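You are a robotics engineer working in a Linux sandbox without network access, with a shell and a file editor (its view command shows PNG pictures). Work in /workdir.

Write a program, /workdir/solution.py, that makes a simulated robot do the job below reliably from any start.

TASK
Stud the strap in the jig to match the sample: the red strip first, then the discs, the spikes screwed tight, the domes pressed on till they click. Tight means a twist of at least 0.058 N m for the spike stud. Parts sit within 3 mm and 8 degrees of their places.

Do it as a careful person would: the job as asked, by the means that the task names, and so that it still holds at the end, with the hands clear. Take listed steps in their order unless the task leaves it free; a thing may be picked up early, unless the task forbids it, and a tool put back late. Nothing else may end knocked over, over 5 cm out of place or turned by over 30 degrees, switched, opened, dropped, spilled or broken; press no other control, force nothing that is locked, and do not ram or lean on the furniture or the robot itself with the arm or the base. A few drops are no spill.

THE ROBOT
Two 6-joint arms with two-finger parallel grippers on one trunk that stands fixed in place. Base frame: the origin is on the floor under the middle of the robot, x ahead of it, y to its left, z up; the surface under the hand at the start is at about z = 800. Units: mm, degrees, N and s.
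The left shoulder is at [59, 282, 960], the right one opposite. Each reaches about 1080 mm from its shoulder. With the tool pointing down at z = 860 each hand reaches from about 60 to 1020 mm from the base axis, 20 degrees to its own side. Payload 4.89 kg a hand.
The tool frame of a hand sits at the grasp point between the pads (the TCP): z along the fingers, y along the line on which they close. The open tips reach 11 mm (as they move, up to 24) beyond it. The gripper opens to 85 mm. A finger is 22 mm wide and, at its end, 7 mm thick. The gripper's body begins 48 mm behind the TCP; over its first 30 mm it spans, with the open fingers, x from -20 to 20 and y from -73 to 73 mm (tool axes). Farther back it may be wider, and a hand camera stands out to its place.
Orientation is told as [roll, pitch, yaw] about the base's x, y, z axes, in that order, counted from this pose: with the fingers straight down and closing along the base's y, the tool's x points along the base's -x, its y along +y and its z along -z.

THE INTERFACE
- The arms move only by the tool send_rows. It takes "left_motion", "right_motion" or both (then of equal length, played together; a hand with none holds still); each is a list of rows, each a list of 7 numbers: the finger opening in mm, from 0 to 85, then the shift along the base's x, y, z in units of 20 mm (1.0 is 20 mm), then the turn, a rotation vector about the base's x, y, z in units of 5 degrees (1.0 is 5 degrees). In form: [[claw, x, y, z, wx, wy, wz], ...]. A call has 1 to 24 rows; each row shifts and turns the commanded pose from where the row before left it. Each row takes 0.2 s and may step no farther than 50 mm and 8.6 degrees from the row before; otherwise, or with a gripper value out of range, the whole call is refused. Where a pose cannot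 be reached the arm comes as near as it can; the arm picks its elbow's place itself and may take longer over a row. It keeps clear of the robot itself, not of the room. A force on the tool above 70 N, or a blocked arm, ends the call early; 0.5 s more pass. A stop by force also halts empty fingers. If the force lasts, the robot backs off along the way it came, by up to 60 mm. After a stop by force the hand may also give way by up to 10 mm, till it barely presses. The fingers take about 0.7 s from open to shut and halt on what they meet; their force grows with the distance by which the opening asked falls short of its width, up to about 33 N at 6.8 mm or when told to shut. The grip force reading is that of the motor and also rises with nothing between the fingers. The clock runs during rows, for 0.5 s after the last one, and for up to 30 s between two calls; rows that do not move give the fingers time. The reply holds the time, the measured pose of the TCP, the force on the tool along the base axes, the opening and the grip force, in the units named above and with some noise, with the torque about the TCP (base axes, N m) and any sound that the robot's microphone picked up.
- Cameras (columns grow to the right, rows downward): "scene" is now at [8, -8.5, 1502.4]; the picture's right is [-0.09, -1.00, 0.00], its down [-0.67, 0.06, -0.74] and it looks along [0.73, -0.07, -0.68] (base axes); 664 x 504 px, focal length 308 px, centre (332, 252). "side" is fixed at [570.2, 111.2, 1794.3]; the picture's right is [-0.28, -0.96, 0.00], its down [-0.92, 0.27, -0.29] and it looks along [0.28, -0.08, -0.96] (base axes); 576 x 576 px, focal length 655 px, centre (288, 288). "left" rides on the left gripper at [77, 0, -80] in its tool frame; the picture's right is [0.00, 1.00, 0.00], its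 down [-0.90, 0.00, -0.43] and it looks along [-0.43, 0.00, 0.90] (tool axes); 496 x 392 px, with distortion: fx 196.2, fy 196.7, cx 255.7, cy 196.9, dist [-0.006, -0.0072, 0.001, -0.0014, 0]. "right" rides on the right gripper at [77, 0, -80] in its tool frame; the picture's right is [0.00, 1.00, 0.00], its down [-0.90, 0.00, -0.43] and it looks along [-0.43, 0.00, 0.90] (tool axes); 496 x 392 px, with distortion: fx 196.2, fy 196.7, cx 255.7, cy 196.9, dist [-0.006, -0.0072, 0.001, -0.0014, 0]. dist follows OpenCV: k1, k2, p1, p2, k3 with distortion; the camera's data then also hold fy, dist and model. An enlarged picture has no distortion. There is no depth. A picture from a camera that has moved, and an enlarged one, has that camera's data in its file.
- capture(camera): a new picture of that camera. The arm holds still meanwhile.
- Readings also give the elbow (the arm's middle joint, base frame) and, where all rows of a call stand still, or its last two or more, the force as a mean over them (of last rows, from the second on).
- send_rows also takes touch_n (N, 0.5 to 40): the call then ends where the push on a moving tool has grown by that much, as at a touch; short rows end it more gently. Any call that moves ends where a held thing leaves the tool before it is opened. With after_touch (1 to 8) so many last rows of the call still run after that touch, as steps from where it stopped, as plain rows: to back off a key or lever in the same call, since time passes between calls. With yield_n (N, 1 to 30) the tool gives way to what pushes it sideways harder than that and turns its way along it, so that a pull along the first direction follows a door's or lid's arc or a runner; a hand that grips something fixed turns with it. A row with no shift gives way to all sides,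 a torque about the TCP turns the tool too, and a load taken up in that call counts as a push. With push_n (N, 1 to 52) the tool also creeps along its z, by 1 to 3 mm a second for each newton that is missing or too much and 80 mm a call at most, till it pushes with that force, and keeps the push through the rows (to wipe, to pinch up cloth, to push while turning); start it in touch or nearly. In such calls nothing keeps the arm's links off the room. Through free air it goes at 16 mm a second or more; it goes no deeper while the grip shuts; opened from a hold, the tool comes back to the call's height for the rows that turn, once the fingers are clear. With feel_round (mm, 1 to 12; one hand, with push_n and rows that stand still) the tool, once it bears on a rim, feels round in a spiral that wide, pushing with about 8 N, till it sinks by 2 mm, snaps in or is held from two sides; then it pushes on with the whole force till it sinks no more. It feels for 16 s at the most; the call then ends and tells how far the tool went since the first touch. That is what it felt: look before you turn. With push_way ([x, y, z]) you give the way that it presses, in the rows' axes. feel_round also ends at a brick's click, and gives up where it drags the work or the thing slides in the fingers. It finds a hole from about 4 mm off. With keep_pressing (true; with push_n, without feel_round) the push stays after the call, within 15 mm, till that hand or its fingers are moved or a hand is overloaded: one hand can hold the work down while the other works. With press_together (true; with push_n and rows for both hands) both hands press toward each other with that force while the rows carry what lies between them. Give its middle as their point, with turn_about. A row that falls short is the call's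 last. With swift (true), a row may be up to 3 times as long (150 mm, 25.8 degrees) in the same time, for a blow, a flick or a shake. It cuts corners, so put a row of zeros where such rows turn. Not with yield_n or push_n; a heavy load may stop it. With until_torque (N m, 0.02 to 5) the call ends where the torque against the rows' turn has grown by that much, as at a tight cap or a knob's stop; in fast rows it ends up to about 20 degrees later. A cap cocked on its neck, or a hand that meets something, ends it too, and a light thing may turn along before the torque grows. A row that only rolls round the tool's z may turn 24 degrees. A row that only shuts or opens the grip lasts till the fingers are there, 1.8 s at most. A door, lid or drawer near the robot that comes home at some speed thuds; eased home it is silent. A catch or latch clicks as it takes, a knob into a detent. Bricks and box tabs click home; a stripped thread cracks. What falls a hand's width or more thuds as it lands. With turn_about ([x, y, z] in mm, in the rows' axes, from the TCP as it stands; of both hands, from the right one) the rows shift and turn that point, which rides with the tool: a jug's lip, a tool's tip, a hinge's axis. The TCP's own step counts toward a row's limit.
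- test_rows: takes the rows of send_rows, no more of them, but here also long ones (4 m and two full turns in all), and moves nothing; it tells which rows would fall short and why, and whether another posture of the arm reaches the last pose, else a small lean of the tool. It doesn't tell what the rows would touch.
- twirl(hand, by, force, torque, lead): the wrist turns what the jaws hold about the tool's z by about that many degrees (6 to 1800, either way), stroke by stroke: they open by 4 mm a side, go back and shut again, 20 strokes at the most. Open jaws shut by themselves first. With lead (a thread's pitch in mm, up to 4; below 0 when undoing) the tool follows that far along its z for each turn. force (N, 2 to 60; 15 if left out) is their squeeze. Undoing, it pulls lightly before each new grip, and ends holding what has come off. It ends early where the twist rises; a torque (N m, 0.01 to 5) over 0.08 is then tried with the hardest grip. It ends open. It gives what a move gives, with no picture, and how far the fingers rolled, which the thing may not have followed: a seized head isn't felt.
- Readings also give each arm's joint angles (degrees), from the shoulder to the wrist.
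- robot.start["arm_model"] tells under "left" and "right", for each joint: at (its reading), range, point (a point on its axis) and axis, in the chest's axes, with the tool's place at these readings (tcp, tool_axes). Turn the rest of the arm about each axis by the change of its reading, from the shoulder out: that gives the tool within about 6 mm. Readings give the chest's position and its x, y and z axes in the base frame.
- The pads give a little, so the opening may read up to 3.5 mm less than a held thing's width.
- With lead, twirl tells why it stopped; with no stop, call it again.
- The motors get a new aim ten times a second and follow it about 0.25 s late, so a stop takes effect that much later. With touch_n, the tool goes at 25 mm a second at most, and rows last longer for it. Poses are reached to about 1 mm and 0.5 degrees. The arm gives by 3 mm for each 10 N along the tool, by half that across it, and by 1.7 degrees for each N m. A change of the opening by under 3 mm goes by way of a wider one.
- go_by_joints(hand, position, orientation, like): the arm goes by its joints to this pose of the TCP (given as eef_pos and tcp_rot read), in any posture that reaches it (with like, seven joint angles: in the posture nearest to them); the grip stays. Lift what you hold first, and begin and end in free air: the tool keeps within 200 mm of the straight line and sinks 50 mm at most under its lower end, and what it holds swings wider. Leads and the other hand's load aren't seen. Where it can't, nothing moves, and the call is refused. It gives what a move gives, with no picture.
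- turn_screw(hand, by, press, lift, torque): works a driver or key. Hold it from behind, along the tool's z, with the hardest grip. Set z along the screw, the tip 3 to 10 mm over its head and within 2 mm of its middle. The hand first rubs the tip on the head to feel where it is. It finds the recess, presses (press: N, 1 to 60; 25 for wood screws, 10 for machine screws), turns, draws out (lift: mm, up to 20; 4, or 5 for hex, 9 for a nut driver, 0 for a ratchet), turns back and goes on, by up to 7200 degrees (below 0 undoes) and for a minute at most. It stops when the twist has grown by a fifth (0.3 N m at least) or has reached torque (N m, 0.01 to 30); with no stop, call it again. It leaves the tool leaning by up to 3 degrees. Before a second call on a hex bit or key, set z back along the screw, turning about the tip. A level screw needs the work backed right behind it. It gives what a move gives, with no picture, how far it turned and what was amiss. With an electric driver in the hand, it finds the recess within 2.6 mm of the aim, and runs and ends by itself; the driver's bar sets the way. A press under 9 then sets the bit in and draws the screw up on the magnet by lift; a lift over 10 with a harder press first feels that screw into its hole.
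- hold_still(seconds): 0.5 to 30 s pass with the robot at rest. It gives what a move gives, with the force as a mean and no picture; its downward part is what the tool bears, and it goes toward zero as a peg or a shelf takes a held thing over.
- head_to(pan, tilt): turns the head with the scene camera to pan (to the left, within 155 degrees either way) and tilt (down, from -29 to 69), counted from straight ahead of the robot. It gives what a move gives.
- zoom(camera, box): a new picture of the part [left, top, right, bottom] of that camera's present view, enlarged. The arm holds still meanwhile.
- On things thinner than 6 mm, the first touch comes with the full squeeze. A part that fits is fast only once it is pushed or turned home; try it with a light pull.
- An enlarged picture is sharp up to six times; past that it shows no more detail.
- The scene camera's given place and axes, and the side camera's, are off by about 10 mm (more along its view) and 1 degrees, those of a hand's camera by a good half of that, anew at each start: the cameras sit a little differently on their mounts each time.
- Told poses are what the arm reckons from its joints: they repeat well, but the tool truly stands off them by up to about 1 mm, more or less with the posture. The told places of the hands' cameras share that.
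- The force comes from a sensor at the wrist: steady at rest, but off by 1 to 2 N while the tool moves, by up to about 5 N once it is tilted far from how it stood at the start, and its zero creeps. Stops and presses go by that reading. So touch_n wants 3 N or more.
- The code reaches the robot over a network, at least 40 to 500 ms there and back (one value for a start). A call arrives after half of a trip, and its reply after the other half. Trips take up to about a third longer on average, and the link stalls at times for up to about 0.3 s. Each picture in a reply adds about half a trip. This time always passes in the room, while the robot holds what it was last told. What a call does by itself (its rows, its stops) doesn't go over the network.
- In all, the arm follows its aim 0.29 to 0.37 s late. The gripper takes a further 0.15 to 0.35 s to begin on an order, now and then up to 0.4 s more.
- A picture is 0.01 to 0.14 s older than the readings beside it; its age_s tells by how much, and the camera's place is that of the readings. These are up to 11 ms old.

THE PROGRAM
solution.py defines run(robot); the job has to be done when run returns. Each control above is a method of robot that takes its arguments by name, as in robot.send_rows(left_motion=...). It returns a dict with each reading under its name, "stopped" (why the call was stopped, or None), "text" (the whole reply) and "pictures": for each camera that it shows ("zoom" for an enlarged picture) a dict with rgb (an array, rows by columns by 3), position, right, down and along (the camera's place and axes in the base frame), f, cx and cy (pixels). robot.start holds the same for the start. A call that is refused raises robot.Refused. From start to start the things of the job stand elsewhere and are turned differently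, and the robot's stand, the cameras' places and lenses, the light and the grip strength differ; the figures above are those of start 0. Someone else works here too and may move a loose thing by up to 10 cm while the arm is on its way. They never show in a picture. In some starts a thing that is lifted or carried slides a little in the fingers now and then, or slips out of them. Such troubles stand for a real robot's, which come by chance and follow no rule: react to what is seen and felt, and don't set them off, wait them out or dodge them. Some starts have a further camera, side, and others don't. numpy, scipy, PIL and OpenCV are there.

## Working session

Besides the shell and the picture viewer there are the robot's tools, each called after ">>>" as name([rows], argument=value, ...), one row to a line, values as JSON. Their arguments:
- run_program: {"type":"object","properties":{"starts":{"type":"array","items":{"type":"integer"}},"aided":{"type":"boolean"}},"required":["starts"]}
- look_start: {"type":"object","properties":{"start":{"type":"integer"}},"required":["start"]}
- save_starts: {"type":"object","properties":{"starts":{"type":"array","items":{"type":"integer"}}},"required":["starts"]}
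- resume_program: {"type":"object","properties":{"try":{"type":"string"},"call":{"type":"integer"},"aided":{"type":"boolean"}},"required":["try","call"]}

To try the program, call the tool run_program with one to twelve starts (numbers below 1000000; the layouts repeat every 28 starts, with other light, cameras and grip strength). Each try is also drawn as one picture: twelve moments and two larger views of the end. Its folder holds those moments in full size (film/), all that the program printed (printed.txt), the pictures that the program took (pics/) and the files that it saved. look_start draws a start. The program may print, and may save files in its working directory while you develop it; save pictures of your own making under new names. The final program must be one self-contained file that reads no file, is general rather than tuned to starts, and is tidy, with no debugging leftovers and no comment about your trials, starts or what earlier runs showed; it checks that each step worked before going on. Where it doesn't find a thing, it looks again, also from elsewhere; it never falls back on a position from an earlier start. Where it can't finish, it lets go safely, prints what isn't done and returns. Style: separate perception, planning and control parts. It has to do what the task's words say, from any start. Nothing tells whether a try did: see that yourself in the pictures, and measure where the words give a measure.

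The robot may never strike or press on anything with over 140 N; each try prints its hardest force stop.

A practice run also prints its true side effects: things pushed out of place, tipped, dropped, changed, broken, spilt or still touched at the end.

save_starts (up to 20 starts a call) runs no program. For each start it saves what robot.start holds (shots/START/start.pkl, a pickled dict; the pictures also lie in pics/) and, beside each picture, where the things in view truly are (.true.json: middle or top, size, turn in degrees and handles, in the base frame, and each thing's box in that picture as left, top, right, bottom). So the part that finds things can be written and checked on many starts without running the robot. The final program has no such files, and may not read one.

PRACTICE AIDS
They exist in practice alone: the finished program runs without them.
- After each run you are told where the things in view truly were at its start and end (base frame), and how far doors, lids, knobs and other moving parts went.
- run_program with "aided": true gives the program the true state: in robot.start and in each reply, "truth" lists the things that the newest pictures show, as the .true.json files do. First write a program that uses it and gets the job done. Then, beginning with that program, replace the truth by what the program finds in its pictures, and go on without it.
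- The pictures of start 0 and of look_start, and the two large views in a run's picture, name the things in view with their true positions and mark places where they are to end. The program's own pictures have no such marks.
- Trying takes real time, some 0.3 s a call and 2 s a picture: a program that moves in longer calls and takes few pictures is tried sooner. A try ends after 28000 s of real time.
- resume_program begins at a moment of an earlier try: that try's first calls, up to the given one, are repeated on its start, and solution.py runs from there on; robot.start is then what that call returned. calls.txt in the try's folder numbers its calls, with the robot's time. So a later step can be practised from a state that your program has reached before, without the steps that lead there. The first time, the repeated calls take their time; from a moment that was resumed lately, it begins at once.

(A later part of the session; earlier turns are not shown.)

```bash
cd /workdir && cat src/f_job.py
```

```text
# ---------------------------------------------------------------- the job

CLEAR_SIGHT = 0.2       # the least agreement of a part that is seen from close by
LIKELY_SIGHT = 0.29     # of one that is worth a closer look at once
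FAINT_SIGHT = 0.17      # and of one that is worth it when nothing better turns up
TILE = 114.0
PARK_HEIGHT = 280.0
MOST_TRIES = 12         # for each part


class Scout:
    """Moves the hands' cameras about, and keeps what is known of the workplace."""

    def __init__(self, robot):
        self.link = Link(robot)
        self.hands = [Hand(self.link, side) for side in ("left", "right")]
        self.arms = [hand.arm for hand in self.hands]
        self.hand = None    # the one over the board; the other is parked
        self.board = None
        self.sample, self.posts, self.seats, self.loose = [], [], [], []

    # -- what stands where

    def standing(self):
        return self.sample + self.posts + [seat for seat in self.seats if seat.filled] + self.loose

    def open_seats(self, shape, colour=None):
        return [seat for seat in self.seats if seat.shape is shape and not seat.filled and colour in (None, seat.colour)]

    def missing(self, shapes):
        return any(len(self.open_seats(shape)) > sum(part.shape is shape for part in self.loose) for shape in shapes)

    def ground(self):
        """The heights of whatever a loose part may lie on."""
        return Terrain(self.board, [seat for seat in self.seats if seat.filled and seat.shape not in STUDS]).height

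    # -- getting about

    def park(self, hand):
        outside = np.sign(hand.arm.base[1])
        place = flat(hand.arm.base) + 470 * direction(25 * outside) + UP * (TABLE_HEIGHT + PARK_HEIGHT)
        climb = max(place[2] - 100 - hand.pose.origin[2], 0.0)
        hand.move(hand.pose.shifted(UP * climb), Pose(place, tool_axes(25 * outside)))

    def use(self, arm):
        hand = self.hands[self.arms.index(arm)]
        if self.hand not in (None, hand):
            self.park(self.hand)
        self.hand = hand
        return hand

    def use_handiest(self, point):
        """Work on with the hand that gets over a point most easily, if any does."""
        def ease(arm):
            reach = min(arm.slack(Pose(point + UP * 60, TOOL_DOWN)), 0.0)
            return reach - abs(point[1] - arm.base[1]) / 4 + 60 * (arm is self.hand.arm)

        arms = [arm for arm in self.arms if viewing_pose(arm, point, 50.0) and viewing_pose(arm, point, 135.0)]
        return self.use(max(arms, key=ease)) if arms else None

    def _bulk(self):
        """The opening and the load with which the hand needs room."""
        grip = self.hand.grip
        return (grip.width, grip.surface) if grip else (max(self.hand.claw, self.hand.opening), None)

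    def travel(self, goal):
        terrain = Terrain(self.board, self.standing(), margin=8)
        self.hand.move(*route(self.hand.arm, terrain, self.hand.pose, goal, *self._bulk()))

    def open_wide(self):
        """Open the empty fingers, once they are above everything near."""
        hand = self.hand
        if hand.grip is None and hand.claw < WIDE_OPEN:
            lack = 4.0 - Terrain(self.board, self.standing(), margin=30).clearance(hand.pose, hand.claw)
            if lack > 0:
                hand.move(hand.pose.shifted(UP * lack))
            hand.claw = WIDE_OPEN

    def views(self, targets, width, height, rolls=(-50.0, 0.0, 50.0)):
        """Pictures of some points from several sides, as the hand rolls above them."""
        hand, centre = self.hand, np.mean(targets, axis=0)
        tool = viewing_pose(hand.arm, centre, height)
        if tool is None:
            raise Setback("a place is too far away to look at")
        self.open_wide()
        rolls = sorted(rolls, reverse=hand.arm.roll(hand.pose) > 0)
        terrain = Terrain(self.board, self.standing(), margin=8)
        lift = max(7.0 - terrain.clearance(hand.arm.with_roll(tool, roll), *self._bulk())
                   for roll in np.linspace(rolls[0], rolls[-1], 7))
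        self.travel(hand.arm.with_roll(tool, rolls[0]).shifted(UP * max(lift, 0.0)))
        pictures = []
        for roll in rolls:
            if pictures and hand.roll_to(roll, rest=1):
                raise Setback("the hand was stopped while it looked")
            pictures += [hand.look(target, width) for target in targets]
        return pictures

    # -- getting to know the workplace

    def prepare(self):
        for hand in self.hands:
            self.park(hand)
        self.find_board()
        for hand in sorted(self.hands, key=lambda hand: gap(hand.arm.base, self.board.to_world(DISC_RESTS[0]))):
            self.use(hand.arm)
            persist(self.calibrate)
            if not self.seats:
                persist(self.read_sample)
                self.search((DISC,), self.board.to_world(np.mean(DISC_RESTS, axis=0)), 1)
        self.search(STUDS, self.board.to_world(STUD_AREA), 9)

    def find_board(self):
        for pan, tilt in ((0, 43), (25, 43), (-25, 43), (0, 55)):
            centre = np.array([700.0, 0.0, TABLE_HEIGHT + BOARD_THICKNESS])
            pose, score = match_plan(BOARD_PLAN, self.link.look_around(pan, tilt), centre, 400, 8, np.arange(0, 360, 6))
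            if score > 0.45:
                self.board = pose
                return
        raise Setback("the board is nowhere to be seen")

    def overview(self, attempt):
        """One picture of the whole jig, another one for each attempt."""
        return self.views([self.board.origin], 900, 170 + 25 * attempt, rolls=(15.0 * attempt * (-1) ** attempt,))[0]

    def calibrate(self, attempt):
        """Find out how the hand's camera sits on its mount, by the look of the posts and the feel of the strap."""
        hand, yaws = self.hand, bearing(self.board.axes[:, 0]) + np.arange(-6, 7)
        strap = match_plan(BOARD_PLAN, self.overview(attempt), self.board.origin + UP * STRAP_TOP, 60, 3, yaws)[0]
        if not self.seats:
            self.move_board(strap.shifted(-UP * STRAP_TOP))
        pictures, spread = [], 50.0 - 10 * attempt
        for along in (-51, 51):
            first, second, third = self.views([strap.to_world([along, 0, 6])], 150, 70, (-spread, 0.0, spread))
            pictures += [second, first, third]
        sightings, strap = track_posts(pictures, strap)
        felt = self.feel_strap(strap)
        hand.mount_error, strap, _ = fit_mount(sightings, Pose(flat(strap.origin) + UP * felt, strap.axes))
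        if self.seats:
            hand.height_error = felt - STRAP_TOP - self.board.origin[2]
        else:
            self.move_board(strap.shifted(-UP * STRAP_TOP))

    def feel_strap(self, strap):
        """Touch the strap between two posts; gives its height."""
        hand = self.hand
        spot = min(strap.to_world(np.outer([-1.5, 1.5], X_AXIS) * PITCH), key=lambda p: gap(p, hand.arm.base))
        across = min(bearing(strap.axes[:, 1]) + np.array([0, 180]), key=lambda h: -direction(h) @ flat(spot - hand.arm.base))
        tool = hand.arm.stretched(Pose(spot + UP * (fingertip(0.0) + 5), tool_axes(across)))
        hand.claw = 0.0
        self.travel(tool.shifted(UP * 30))
        touched = hand.lower_to(tool, beyond=20.0)
        felt = lowest_corner(hand.pose, 0.0)
        hand.rise(25.0)
        if not touched or abs(felt - strap.origin[2]) > 8.0:
            raise Setback("the strap was not felt where it was expected")
        return felt

    def read_sample(self, attempt):
        """See what belongs on each post."""
        targets = self.board.to_world(SAMPLE + np.outer([-80, 0, 80], X_AXIS) + UP * 15)
        pictures = self.views(targets, 125, 85, (-35.0 - 12 * attempt, 35.0 - 12 * attempt))
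        strip = find_near(STRIP, self.board @ Pose(SAMPLE + UP * STRAP_TOP), pictures, 9, (3, 3, 2, 0.5, 0.5, 1), (-1, 0, 1))
        rows = [read_post(strip.pose @ Pose(X_AXIS * offset + UP * STRIP.height), pictures) for offset in POST_OFFSETS]
        if strip.score < 0.1 or any(row[-1].score < 0.15 for row in rows):
            raise Setback("the sample could not be made out")
        strap = self.board @ Pose(UP * STRAP_TOP)
        self.sample, self.seats = sum(rows, []), [Seat(STRIP, strap, stub=POST_TOP[SPIKE] - STRAP_TOP)]
        for offset, row in zip(POST_OFFSETS, rows):
            length, level = POST_TOP[row[-1].shape] - STRAP_TOP, STRIP.height
            self.posts.append(Part(posts([length]), strap @ Pose(X_AXIS * offset)))
            for part in row:
                self.seats.append(Seat(part.shape, strap @ Pose(X_AXIS * offset + UP * level), colour=part.colour, stub=length - level))
                level += part.shape.height

    def move_board(self, pose):
        """Take the board, and all that is fixed to it, to be at another pose."""
        change, self.board = pose @ self.board.inverse(), pose
        for part in self.sample + self.posts + self.seats:
            part.pose = change @ part.pose

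    def locate_row(self):
        """Move the seats to where the bare posts are now seen."""
        row = posts([post.shape.height for post in self.posts], POST_OFFSETS)
        strap = self.board @ Pose(UP * STRAP_TOP)
        pictures = self.views(strap.to_world([[-68, 0, 6], [68, 0, 6]]), 120, 70, (-45.0, 0.0, 45.0))
        seen = find_near(row, strap, pictures, 7, (2, 2, 3, 0.05, 0.3, 1), (-1.4, -0.7, 0, 0.7, 1.4))
        if seen.score < CLEAR_SIGHT:
            raise Setback("the posts could not be made out")
        self.move_board(Pose(flat(seen.pose.origin) + UP * self.board.origin[2], upright(bearing(seen.pose.axes[:, 0]))))

    def locate_post(self, seat):
        """Move the seats by as much as one post is now seen off its place."""
        pictures = self.views([seat.pose.origin + UP * seat.stub / 2], 55, seat.stub / 2 + 50)
        seen = find_near(posts([seat.stub]), seat.pose, pictures, 5, (1.5, 1.5, 1.5, 0.01, 0.01, 0.01))
        if seen.score < CLEAR_SIGHT:
            raise Setback("a post could not be made out")
        self.move_board(self.board.shifted(flat(seen.pose.origin - seat.pose.origin)))

    # -- finding loose parts

    def search(self, shapes, around, most):
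        """Look for what is missing, in ever wider circles, and at last at whatever faintly seemed to be it."""
        places = self.board.to_local(around) * [1, 1, 0] + grid(4 * TILE, TILE)
        places = self.board.to_world(places[(np.abs(places[:, :2] - (-90, 0)) < (430, 280)).all(1)])
        doubts = []
        for tile in sorted(places, key=lambda place: gap(place, around))[:most]:
            if self.missing(shapes) and self.use_handiest(tile):
                sightings = search_parts(shapes, self.views([tile + UP * 5], 175, 130), tile, TILE / 2 + 3, self.ground(), 10)
                doubts += [seen for seen in sightings if FAINT_SIGHT < seen.score <= LIKELY_SIGHT]
                self.follow_up([seen for seen in sightings if seen.score > LIKELY_SIGHT], shapes)
        self.follow_up(doubts, shapes)

    def follow_up(self, sightings, shapes):
        for seen in sorted(sightings, key=lambda seen: -seen.score):
            if self.missing(shapes) and self.is_new(seen) and self.use_handiest(seen.middle):
                self.note(seen)

    def search_strip(self, attempt):
        def on_sample(places):
            return (np.abs(self.board.to_local(places) - SAMPLE)[..., :2] < (135, 24)).all(-1)

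        self.use_handiest(self.board.origin)
        centre = self.board.origin + UP * REST_HEIGHT
        pose, score = match_plan(STRIP_PLAN, self.overview(attempt % 4), centre, 220, 4, np.arange(0, 180, 2), on_sample)
        self.loose.append(Part(STRIP, pose, score))

    def is_new(self, seen):
        alike = STUDS if seen.shape in STUDS else (seen.shape,)
        return all(gap(seen.middle, known.middle) > 11 for known in self.standing() if known.shape in alike)

    def note(self, guess):
        """Look closely at where a part seems to be, and keep it in mind if it is there."""
        self.loose.append(guess)
        try:
            seen = self.look_closely(guess)
        finally:
            self.loose.remove(guess)
        if seen and self.is_new(seen):
            self.loose.append(seen)
            return seen
        return None

    def look_closely(self, part):
        """The part as it shows from close by, or None."""
        if part.shape is STRIP:
            pictures = self.views(part.pose.to_world([[-62, 0, 3], [62, 0, 3]]), 150, 80, (-45.0, 0.0, 45.0))
            seen = find_near(STRIP, part.pose, pictures, 9, (3, 3, 3, 2, 2, 2), np.arange(-2, 2.1, 0.5), (-8, -4, 0, 4))
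            return seen if seen.score > CLEAR_SIGHT else None
        pictures, ground = self.views([part.middle], 60, 55), self.ground()
        sightings = search_parts(STUDS if part.shape in STUDS else (DISC,), pictures, part.middle, 12, ground, 2)
        sightings = [seen for seen in sightings if seen.score > CLEAR_SIGHT]
        if not sightings:
            return None
        seen = min(sightings, key=lambda seen: gap(seen.middle, part.middle) - 30 * seen.score)
        afloat = seen.shape.lowest(seen.pose) - ground(seen.middle)
        if abs(afloat) < 3.0:
            seen.pose = seen.pose.shifted(UP * (np.clip(afloat, 0.0, 1.0) - afloat))
        if seen.shape is DISC:
            seen.colour = disc_colour(seen.pose, pictures)
        return seen


def persist(step, attempts=3):
    """Do a step, and again in another way if it does not work out."""
    for attempt in range(attempts):
        try:
            return step(attempt)
        except Setback as setback:
            print(f"setback: {setback}")
            if attempt == attempts - 1:
                raise


class Job(Scout):
    """Mounts the parts in their order."""

    def __init__(self, robot):
        super().__init__(robot)
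        self.lost_at = None
        self.as_taken = None
        self.faults = []

    def mount_all(self, shape):
        setbacks = 0
        for _ in range(MOST_TRIES * len(self.open_seats(shape))):
            if not self.open_seats(shape):
                return
            try:
                self.advance(shape, setbacks)
                setbacks = 0
            except Setback as setback:
                print(f"setback: {setback}")
                setbacks += 1
                self.recover()
        if self.open_seats(shape):
            raise Setback(f"too many tries at the {shape.name}s")

    def advance(self, shape, setbacks):
        """Bring one part to its seat, or a step nearer to it."""
        if self.missing((shape,)) and shape is STRIP:
            self.search_strip(setbacks)
        elif self.missing((shape,)):
            around = self.board.to_world(STUD_AREA) if self.lost_at is None else self.lost_at
            self.search(STUDS if shape in STUDS else (shape,), around, 5 + 4 * setbacks)
        part, move = self.choose([part for part in self.loose if part.shape is shape], self.arms, setbacks)
        if move is None:
            self.loose = [part for part in self.loose if part.shape is not shape]
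            raise Setback(f"there is no {shape.name} that a hand can get at")
        hand = self.use(move.pick.arm)
        if shape is STRIP:
            self.locate_row()
        self.loose.remove(part)
        self.lost_at = part.middle
        part = self.note(part)
        if part is None or part.shape is not shape:
            raise Setback(f"a {shape.name} is no longer where it was")
        part, move = self.choose([part], [hand.arm], setbacks)
        if move is None:
            raise Setback(f"the {hand.side} hand cannot get at the {shape.name}")
        self.take(part, move.pick)
        if move.seat:
            self.fit(move)
        else:
            self.put_down(move)

    def choose(self, parts, arms, setbacks):
        """The part that is best moved next by one of these arms, and its move; setbacks make the choice freer."""
        planners = [Planner(self.arms, self.board, part, self.standing(), max(setbacks - 1, 0)) for part in parts]
        for plan in (Planner.direct_move, Planner.preparing_move):
            options = [(planner.part, plan(planner, arms, self.open_seats(planner.part.shape, planner.part.colour)))
                       for planner in planners if self.open_seats(planner.part.shape, planner.part.colour)]
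            options = [(part, move) for part, move in options if move]
            if options:
                return min(options, key=lambda option: option[1].cost + 0.7 * (option[1].pick.arm is not self.hand.arm))
        return None, None

    def take(self, part, pick):
        hand = self.hand
        hand.claw = pick.grip.width + APPROACH_ROOM
        self.travel(pick.tool.shifted(UP * (part.hull[:, 2].max() + 7 - lowest_corner(pick.tool, hand.claw))))
        if hand.lower_to(pick.tool) and hand.pose.origin[2] > pick.tool.origin[2] + 2.0:
            raise Setback(f"the fingers met something above the {part.shape.name}")
        hand.settle(Pose(flat(pick.tool.origin) + UP * hand.pose.origin[2], pick.tool.axes))
        hand.grip = Grip.closing_on(part, hand.pose)
        hand.set_claw(0.0)
        if not hand.holding:
            raise Setback(f"the fingers did not close on the {part.shape.name}")
        self.loose.remove(part)
        self.as_taken = hand.look_at_load(hand.grip.pose)
        if part.shape is STRIP:
            hand.grip = hand.grip.aligned_with(self.as_taken.pose)
        if hand.feel(8.0, step=2.0, force=6.0):
            self.loose.append(part)
            hand.let_go()
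            raise Setback(f"the {part.shape.name} did not come up")

    def check_load(self):
        """Make sure that the part sits between the pads as it did when it was taken."""
        hand, before = self.hand, self.as_taken
        self.lost_at = hand.held.origin
        if not hand.holding:
            raise Setback(f"the {before.shape.name} slipped out")
        now = hand.look_at_load(before.pose)
        if np.linalg.norm(now.middle - before.middle) > 0.9 or angle_between(now.pose.z, before.pose.z) > 5.0:
            raise Setback(f"the {before.shape.name} slid in the fingers")

    def put_down(self, move):
        hand, grip = self.hand, self.hand.grip
        tool = grip.tool_on(move.spot, move.heading, move.tilt)
        self.travel(tool.shifted(UP * 12))
        hand.lower_to(tool, beyond=6.0)
        part = Part(grip.shape, grip.shape.resting(move.spot, upright(move.heading, -move.tilt * (abs(move.tilt) > 30))))
        hand.let_go()
        self.loose.append(part)

    def fit(self, move):
        """Put the held part over its post and make it fast."""
        hand, seat = self.hand, move.seat
        grip, shape = hand.grip, seat.shape
        for _ in range(3):
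            if shape is not STRIP:
                self.locate_post(seat)
            tool = self.tool_at(seat, move.heading)
            self.travel(tool.shifted(UP * (seat.stub + 4.0)))
            self.check_load()
            hand.settle(tool.shifted(UP * (seat.stub + 3.0)))
            hand.feel(tool.origin[2] - 2.0 - hand.pose.origin[2])
            if self.make_fast(seat, tool):
                break
            hand.rise(seat.stub + 4.0 - (hand.pose.origin[2] - tool.origin[2]))
        else:
            raise Setback(f"the {shape.name} would not go on its post")
        hand.let_go()
        seat.filled = True
        self.inspect(seat)

    def tool_at(self, seat, heading):
        """The tool pose at which the held part is home on its seat."""
        hand, foot = self.hand, seat.pose.origin
        if seat.shape is SPIKE:
            axes = hand.arm.with_roll(screwing_pose(hand.arm, foot), -STROKE).axes
            return Pose(foot - axes @ hand.grip.pose.origin, axes)
        if seat.shape is STRIP:
            heading = bearing(seat.pose.axes[:, 0] * np.sign(direction(heading) @ seat.pose.axes[:, 0]))
        return hand.grip.tool_for(foot, heading)

    def make_fast(self, seat, tool):
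        """Tells whether the part has gone over its post and, if it is a stud, is now fast on it."""
        hand = self.hand
        proud = hand.pose.origin[2] - tool.origin[2]
        if seat.shape is SPIKE:
            return self.screw(seat, tool)
        if seat.shape is DOME:
            return proud < seat.stub - 1.8 and self.click()
        return proud < max(hand.grip.fall(), 0.0) + 2.0

    def click(self):
        for force in (12.0, 20.0):
            self.hand.press(force)
            if self.hand.tug():
                return True
        return False

    def screw(self, seat, tool):
        hand = self.hand
        hand.rise(-0.7)
        hand.stroke()
        if not hand.tug():
            hand.set_claw(0.0)
            return False
        axis = Pose(seat.pose.origin - tool.z * hand.grip.pose.origin[2], tool.axes)
        travel = seat.stub - THREAD_ENTRY
        turns = travel / THREAD_PITCH
        snug = False
        for stroke in range(1, int(2.5 * turns)):
            hand.go_back(axis.shifted(UP * max(travel - THREAD_PITCH * stroke, 0.5)))
            if snug or stroke > turns + 2:
                if hand.tighten() > TIGHT_TWIST + 0.015:
                    return True
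                snug = False
            else:
                snug = hand.stroke()
        self.faults.append("tightening a spike")
        return True

    def inspect(self, seat):
        """Look whether a part sits on its seat."""
        shape = seat.shape
        if shape is STRIP:
            pictures = self.views(seat.pose.to_world([[-62, 0, 3], [62, 0, 3]]), 150, 80, (-40.0, 40.0))
        else:
            pictures = self.views([seat.middle], 60, 55, (-40.0, 40.0))
        seen = find_near(shape, seat.pose, pictures, 4, (2, 2, 3, 4, 4, 2), heights=(0, 2, 4))
        if seen.score < CLEAR_SIGHT or not sits_on(seen, seat):
            seat.filled = False
            self.lost_at = seat.middle
            if seen.score > CLEAR_SIGHT:
                seen.colour = seat.colour
                self.loose.append(seen)
            raise Setback(f"the {shape.name} does not sit on its seat")

    def recover(self):
        """Free the hand after a setback."""
        hand = self.hand
        for _ in range(2):
            try:
                if hand.holding and not hand.feel(10.0, step=2.5, force=6.0):
                    return self.put_down(self.way_back())
            except Setback as setback:
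                print(f"setback: {setback}")
        if hand.claw < WIDE_OPEN:
            hand.let_go()

    def way_back(self):
        """A move that puts the held part down somewhere."""
        hand = self.hand
        pick = Pick(hand.arm, hand.pose, hand.grip, 0.0)
        planner = Planner([hand.arm], self.board, Part(hand.grip.shape, hand.held), self.standing())
        if hand.grip.shape is STRIP:
            along = bearing(self.board.axes[:, 0] * np.sign(hand.held.axes[:, 0] @ self.board.axes[:, 0]))
            return Move(pick, along, 0.0, spot=self.board.to_world(STRIP_REST))
        tilt = 0.0 if hand.grip.pose.tilt > 135 else 88.0 * np.sign(hand.held.axes[2, 0])
        for spot in planner.free_spots:
            move = planner.setting_down(pick, spot, tilt=tilt)
            if move:
                return move
        raise Setback(f"there is no room to put the {hand.grip.shape.name} down")


def sits_on(part, seat):
    offset = part.pose.origin - seat.pose.origin
    return np.hypot(*offset[:2]) < 3.0 and abs(offset[2]) < 1.8 and part.pose.tilt < (1.0 if part.shape is STRIP else 7.0)


def run(robot):
    job = Job(robot)
    try:
        job.prepare()
        for shape in (STRIP, DISC, SPIKE, DOME):
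            job.mount_all(shape)
    except Setback as setback:
        print(f"gave up: {setback}")
    undone = [seat.shape.name for seat in job.seats if not seat.filled] if job.seats else ["the whole job"]
    undone += job.faults
    print("not done: " + ", ".join(undone) if undone else "the strap is studded like the sample")
    try:
        if job.hand:
            job.park(job.hand)
    except Setback as setback:
        print(f"setback: {setback}")
```

```bash
cd /workdir && ls runs | tail -30; cat dev.py t14.py t17.py; ls data
```

```text
014_start3
015_start3
016_start14
016_start3
017_start3
017_start8
018_start1
018_start11
018_start13
018_start15
018_start17
018_start19
018_start22
018_start26
018_start3
018_start5
018_start7
018_start9
019_start1
019_start11
019_start17
019_start2
019_start22
019_start23
019_start25
019_start3
019_start4
019_start5
019_start6
019_start9
import glob,pickle,time,sys
def source(): return ''.join(open(f).read() for f in sorted(glob.glob('/workdir/src/*.py')))
exec(compile(source(),'src','exec'))
np.set_printoptions(precision=2,suppress=True,linewidth=220)
def tthings(r,name):
    T=r['truth'];T=T if isinstance(T,list) else T['things']
    return [t for t in T if name in t['name']]
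def load(s):
    D=pickle.load(open(f'/workdir/data/{s}.pkl','rb'))
    def pic(p):
        x=D['fix'][p['side']];p=dict(p);p['cx']+=.5;p['cy']+=.5
        q=Picture(p,Pose(x[:3],turn_by(x[3:])));q.d=p;return q
    D['pics']=lambda t:[pic(p) for p in D['shots'] if t in p['tag']]
    c=np.array(tthings(D['start'],'red leather')[0]['centre']);d=np.mean([x['centre'] for x in tthings(D['start'],'concho')],0)
    e=np.array([0,np.sign(d[1]-c[1]),0.]);n=np.cross(UP,e);o=c-80*n;o[2]=809
    D['board']=Pose(o,np.column_stack([e,n,UP]))
    return D
def draw(pic,items,crop=None,size=240,gamma=.7):
    im=(255*(pic.rgb/255.)**gamma).astype(np.uint8)
    if crop is not None:
        c=pic.project(crop[0]);h=crop[1]*pic.scale(crop[0]);k=size/(2*h);M=np.array([[k,0,size/2-k*c[0]],[0,k,size/2-k*c[1]]])
        im=cv2.warpAffine(im,M,(size,size),flags=cv2.INTER_CUBIC)
    else: M=np.eye(3)[:2]
    for sh,po in items:
        for u in pic.project(outline(sh,po,pic,1.5)[0]):
            u=M@[*u,1];cv2.circle(im,(int(u[0]*16),int(u[1]*16)),10,(0,255,0),-1,cv2.LINE_AA,4)
    return im
def sheet(ims,cols,out='/workdir/v/a.png'):
    ims=list(ims);h=max(i.shape[0] for i in ims);w=max(i.shape[1] for i in ims)
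    ims=[cv2.copyMakeBorder(i,0,h-i.shape[0],0,w-i.shape[1],0) for i in ims]
    ims+=[np.zeros_like(ims[0])]*(-len(ims)%cols)
    cv2.imwrite(out,np.vstack([np.hstack(ims[i:i+cols]) for i in range(0,len(ims),cols)])[...,::-1])
from dev import *
import json,os
def run_pics(run):
    fs=sorted([f for f in os.listdir(f'runs/{run}/pics') if f.endswith('.png') and not f.startswith('000_')],key=lambda f:int(f.split('_')[0]))
    return fs
_cache={}
def recs(run):
    if run not in _cache: _cache[run]=(pickle.load(open(f'runs/{run}/rec.pkl','rb')),run_pics(run))
    return _cache[run][0]
def pics_of(run,rec):
    fs=_cache[run][1];out=[]
    for k,o,a,f,c in rec['pics']:
        fn=f'runs/{run}/pics/'+fs[k-1]
        d=json.load(open(fn[:-4]+'.json'));d['rgb']=cv2.imread(fn)[...,::-1].copy()
        p=Picture(d);p.camera=Pose(o,a);out.append(p)
    return out
if __name__=='__main__':
    ims=[]
    for s in (1,4,17,23,9,22):
        run=f'019_start{s}';R=[r for r in recs(run) if r['caller']=='overview']
        r=R[2];p=pics_of(run,r)[0];b=Pose(*r['board'])
        ims.append(p.rgb)
        print(s,len(R),p.rgb.shape)
    sheet(ims,3)
from dev import *
def mk(t):
    rgb,o,a,f,c=t
    return Picture(dict(rgb=rgb,f=f,cx=c[0]+.5,cy=c[1]+.5,right=a[:,0],down=a[:,1],along=a[:,2],position=o))
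C=pickle.load(open('data/discs.pkl','rb'))
if __name__=='__main__':
    ims=[]
    for c in [c for c in C if 'brass' in c['t']['name']][::5][:9]:
        P=[mk(t) for t in c['pics']];b=Pose(*c['board'])
        z=b.origin[2]+round(c['t']['centre'][2]-2-809)
        f=find_near(DISC,Pose(np.array([*c['t']['centre'][:2],z])),P,3,(2,2,.01,.01,.01,.01))
        ims+=[draw(P[0],[],(f.middle,18),260),draw(P[0],[(DISC,f.pose)],(f.middle,18),260)]
    sheet(ims,6)
11.pkl
17.pkl
19.pkl
21.pkl
22.pkl
3.pkl
4.pkl
6.pkl
discs.pkl
```

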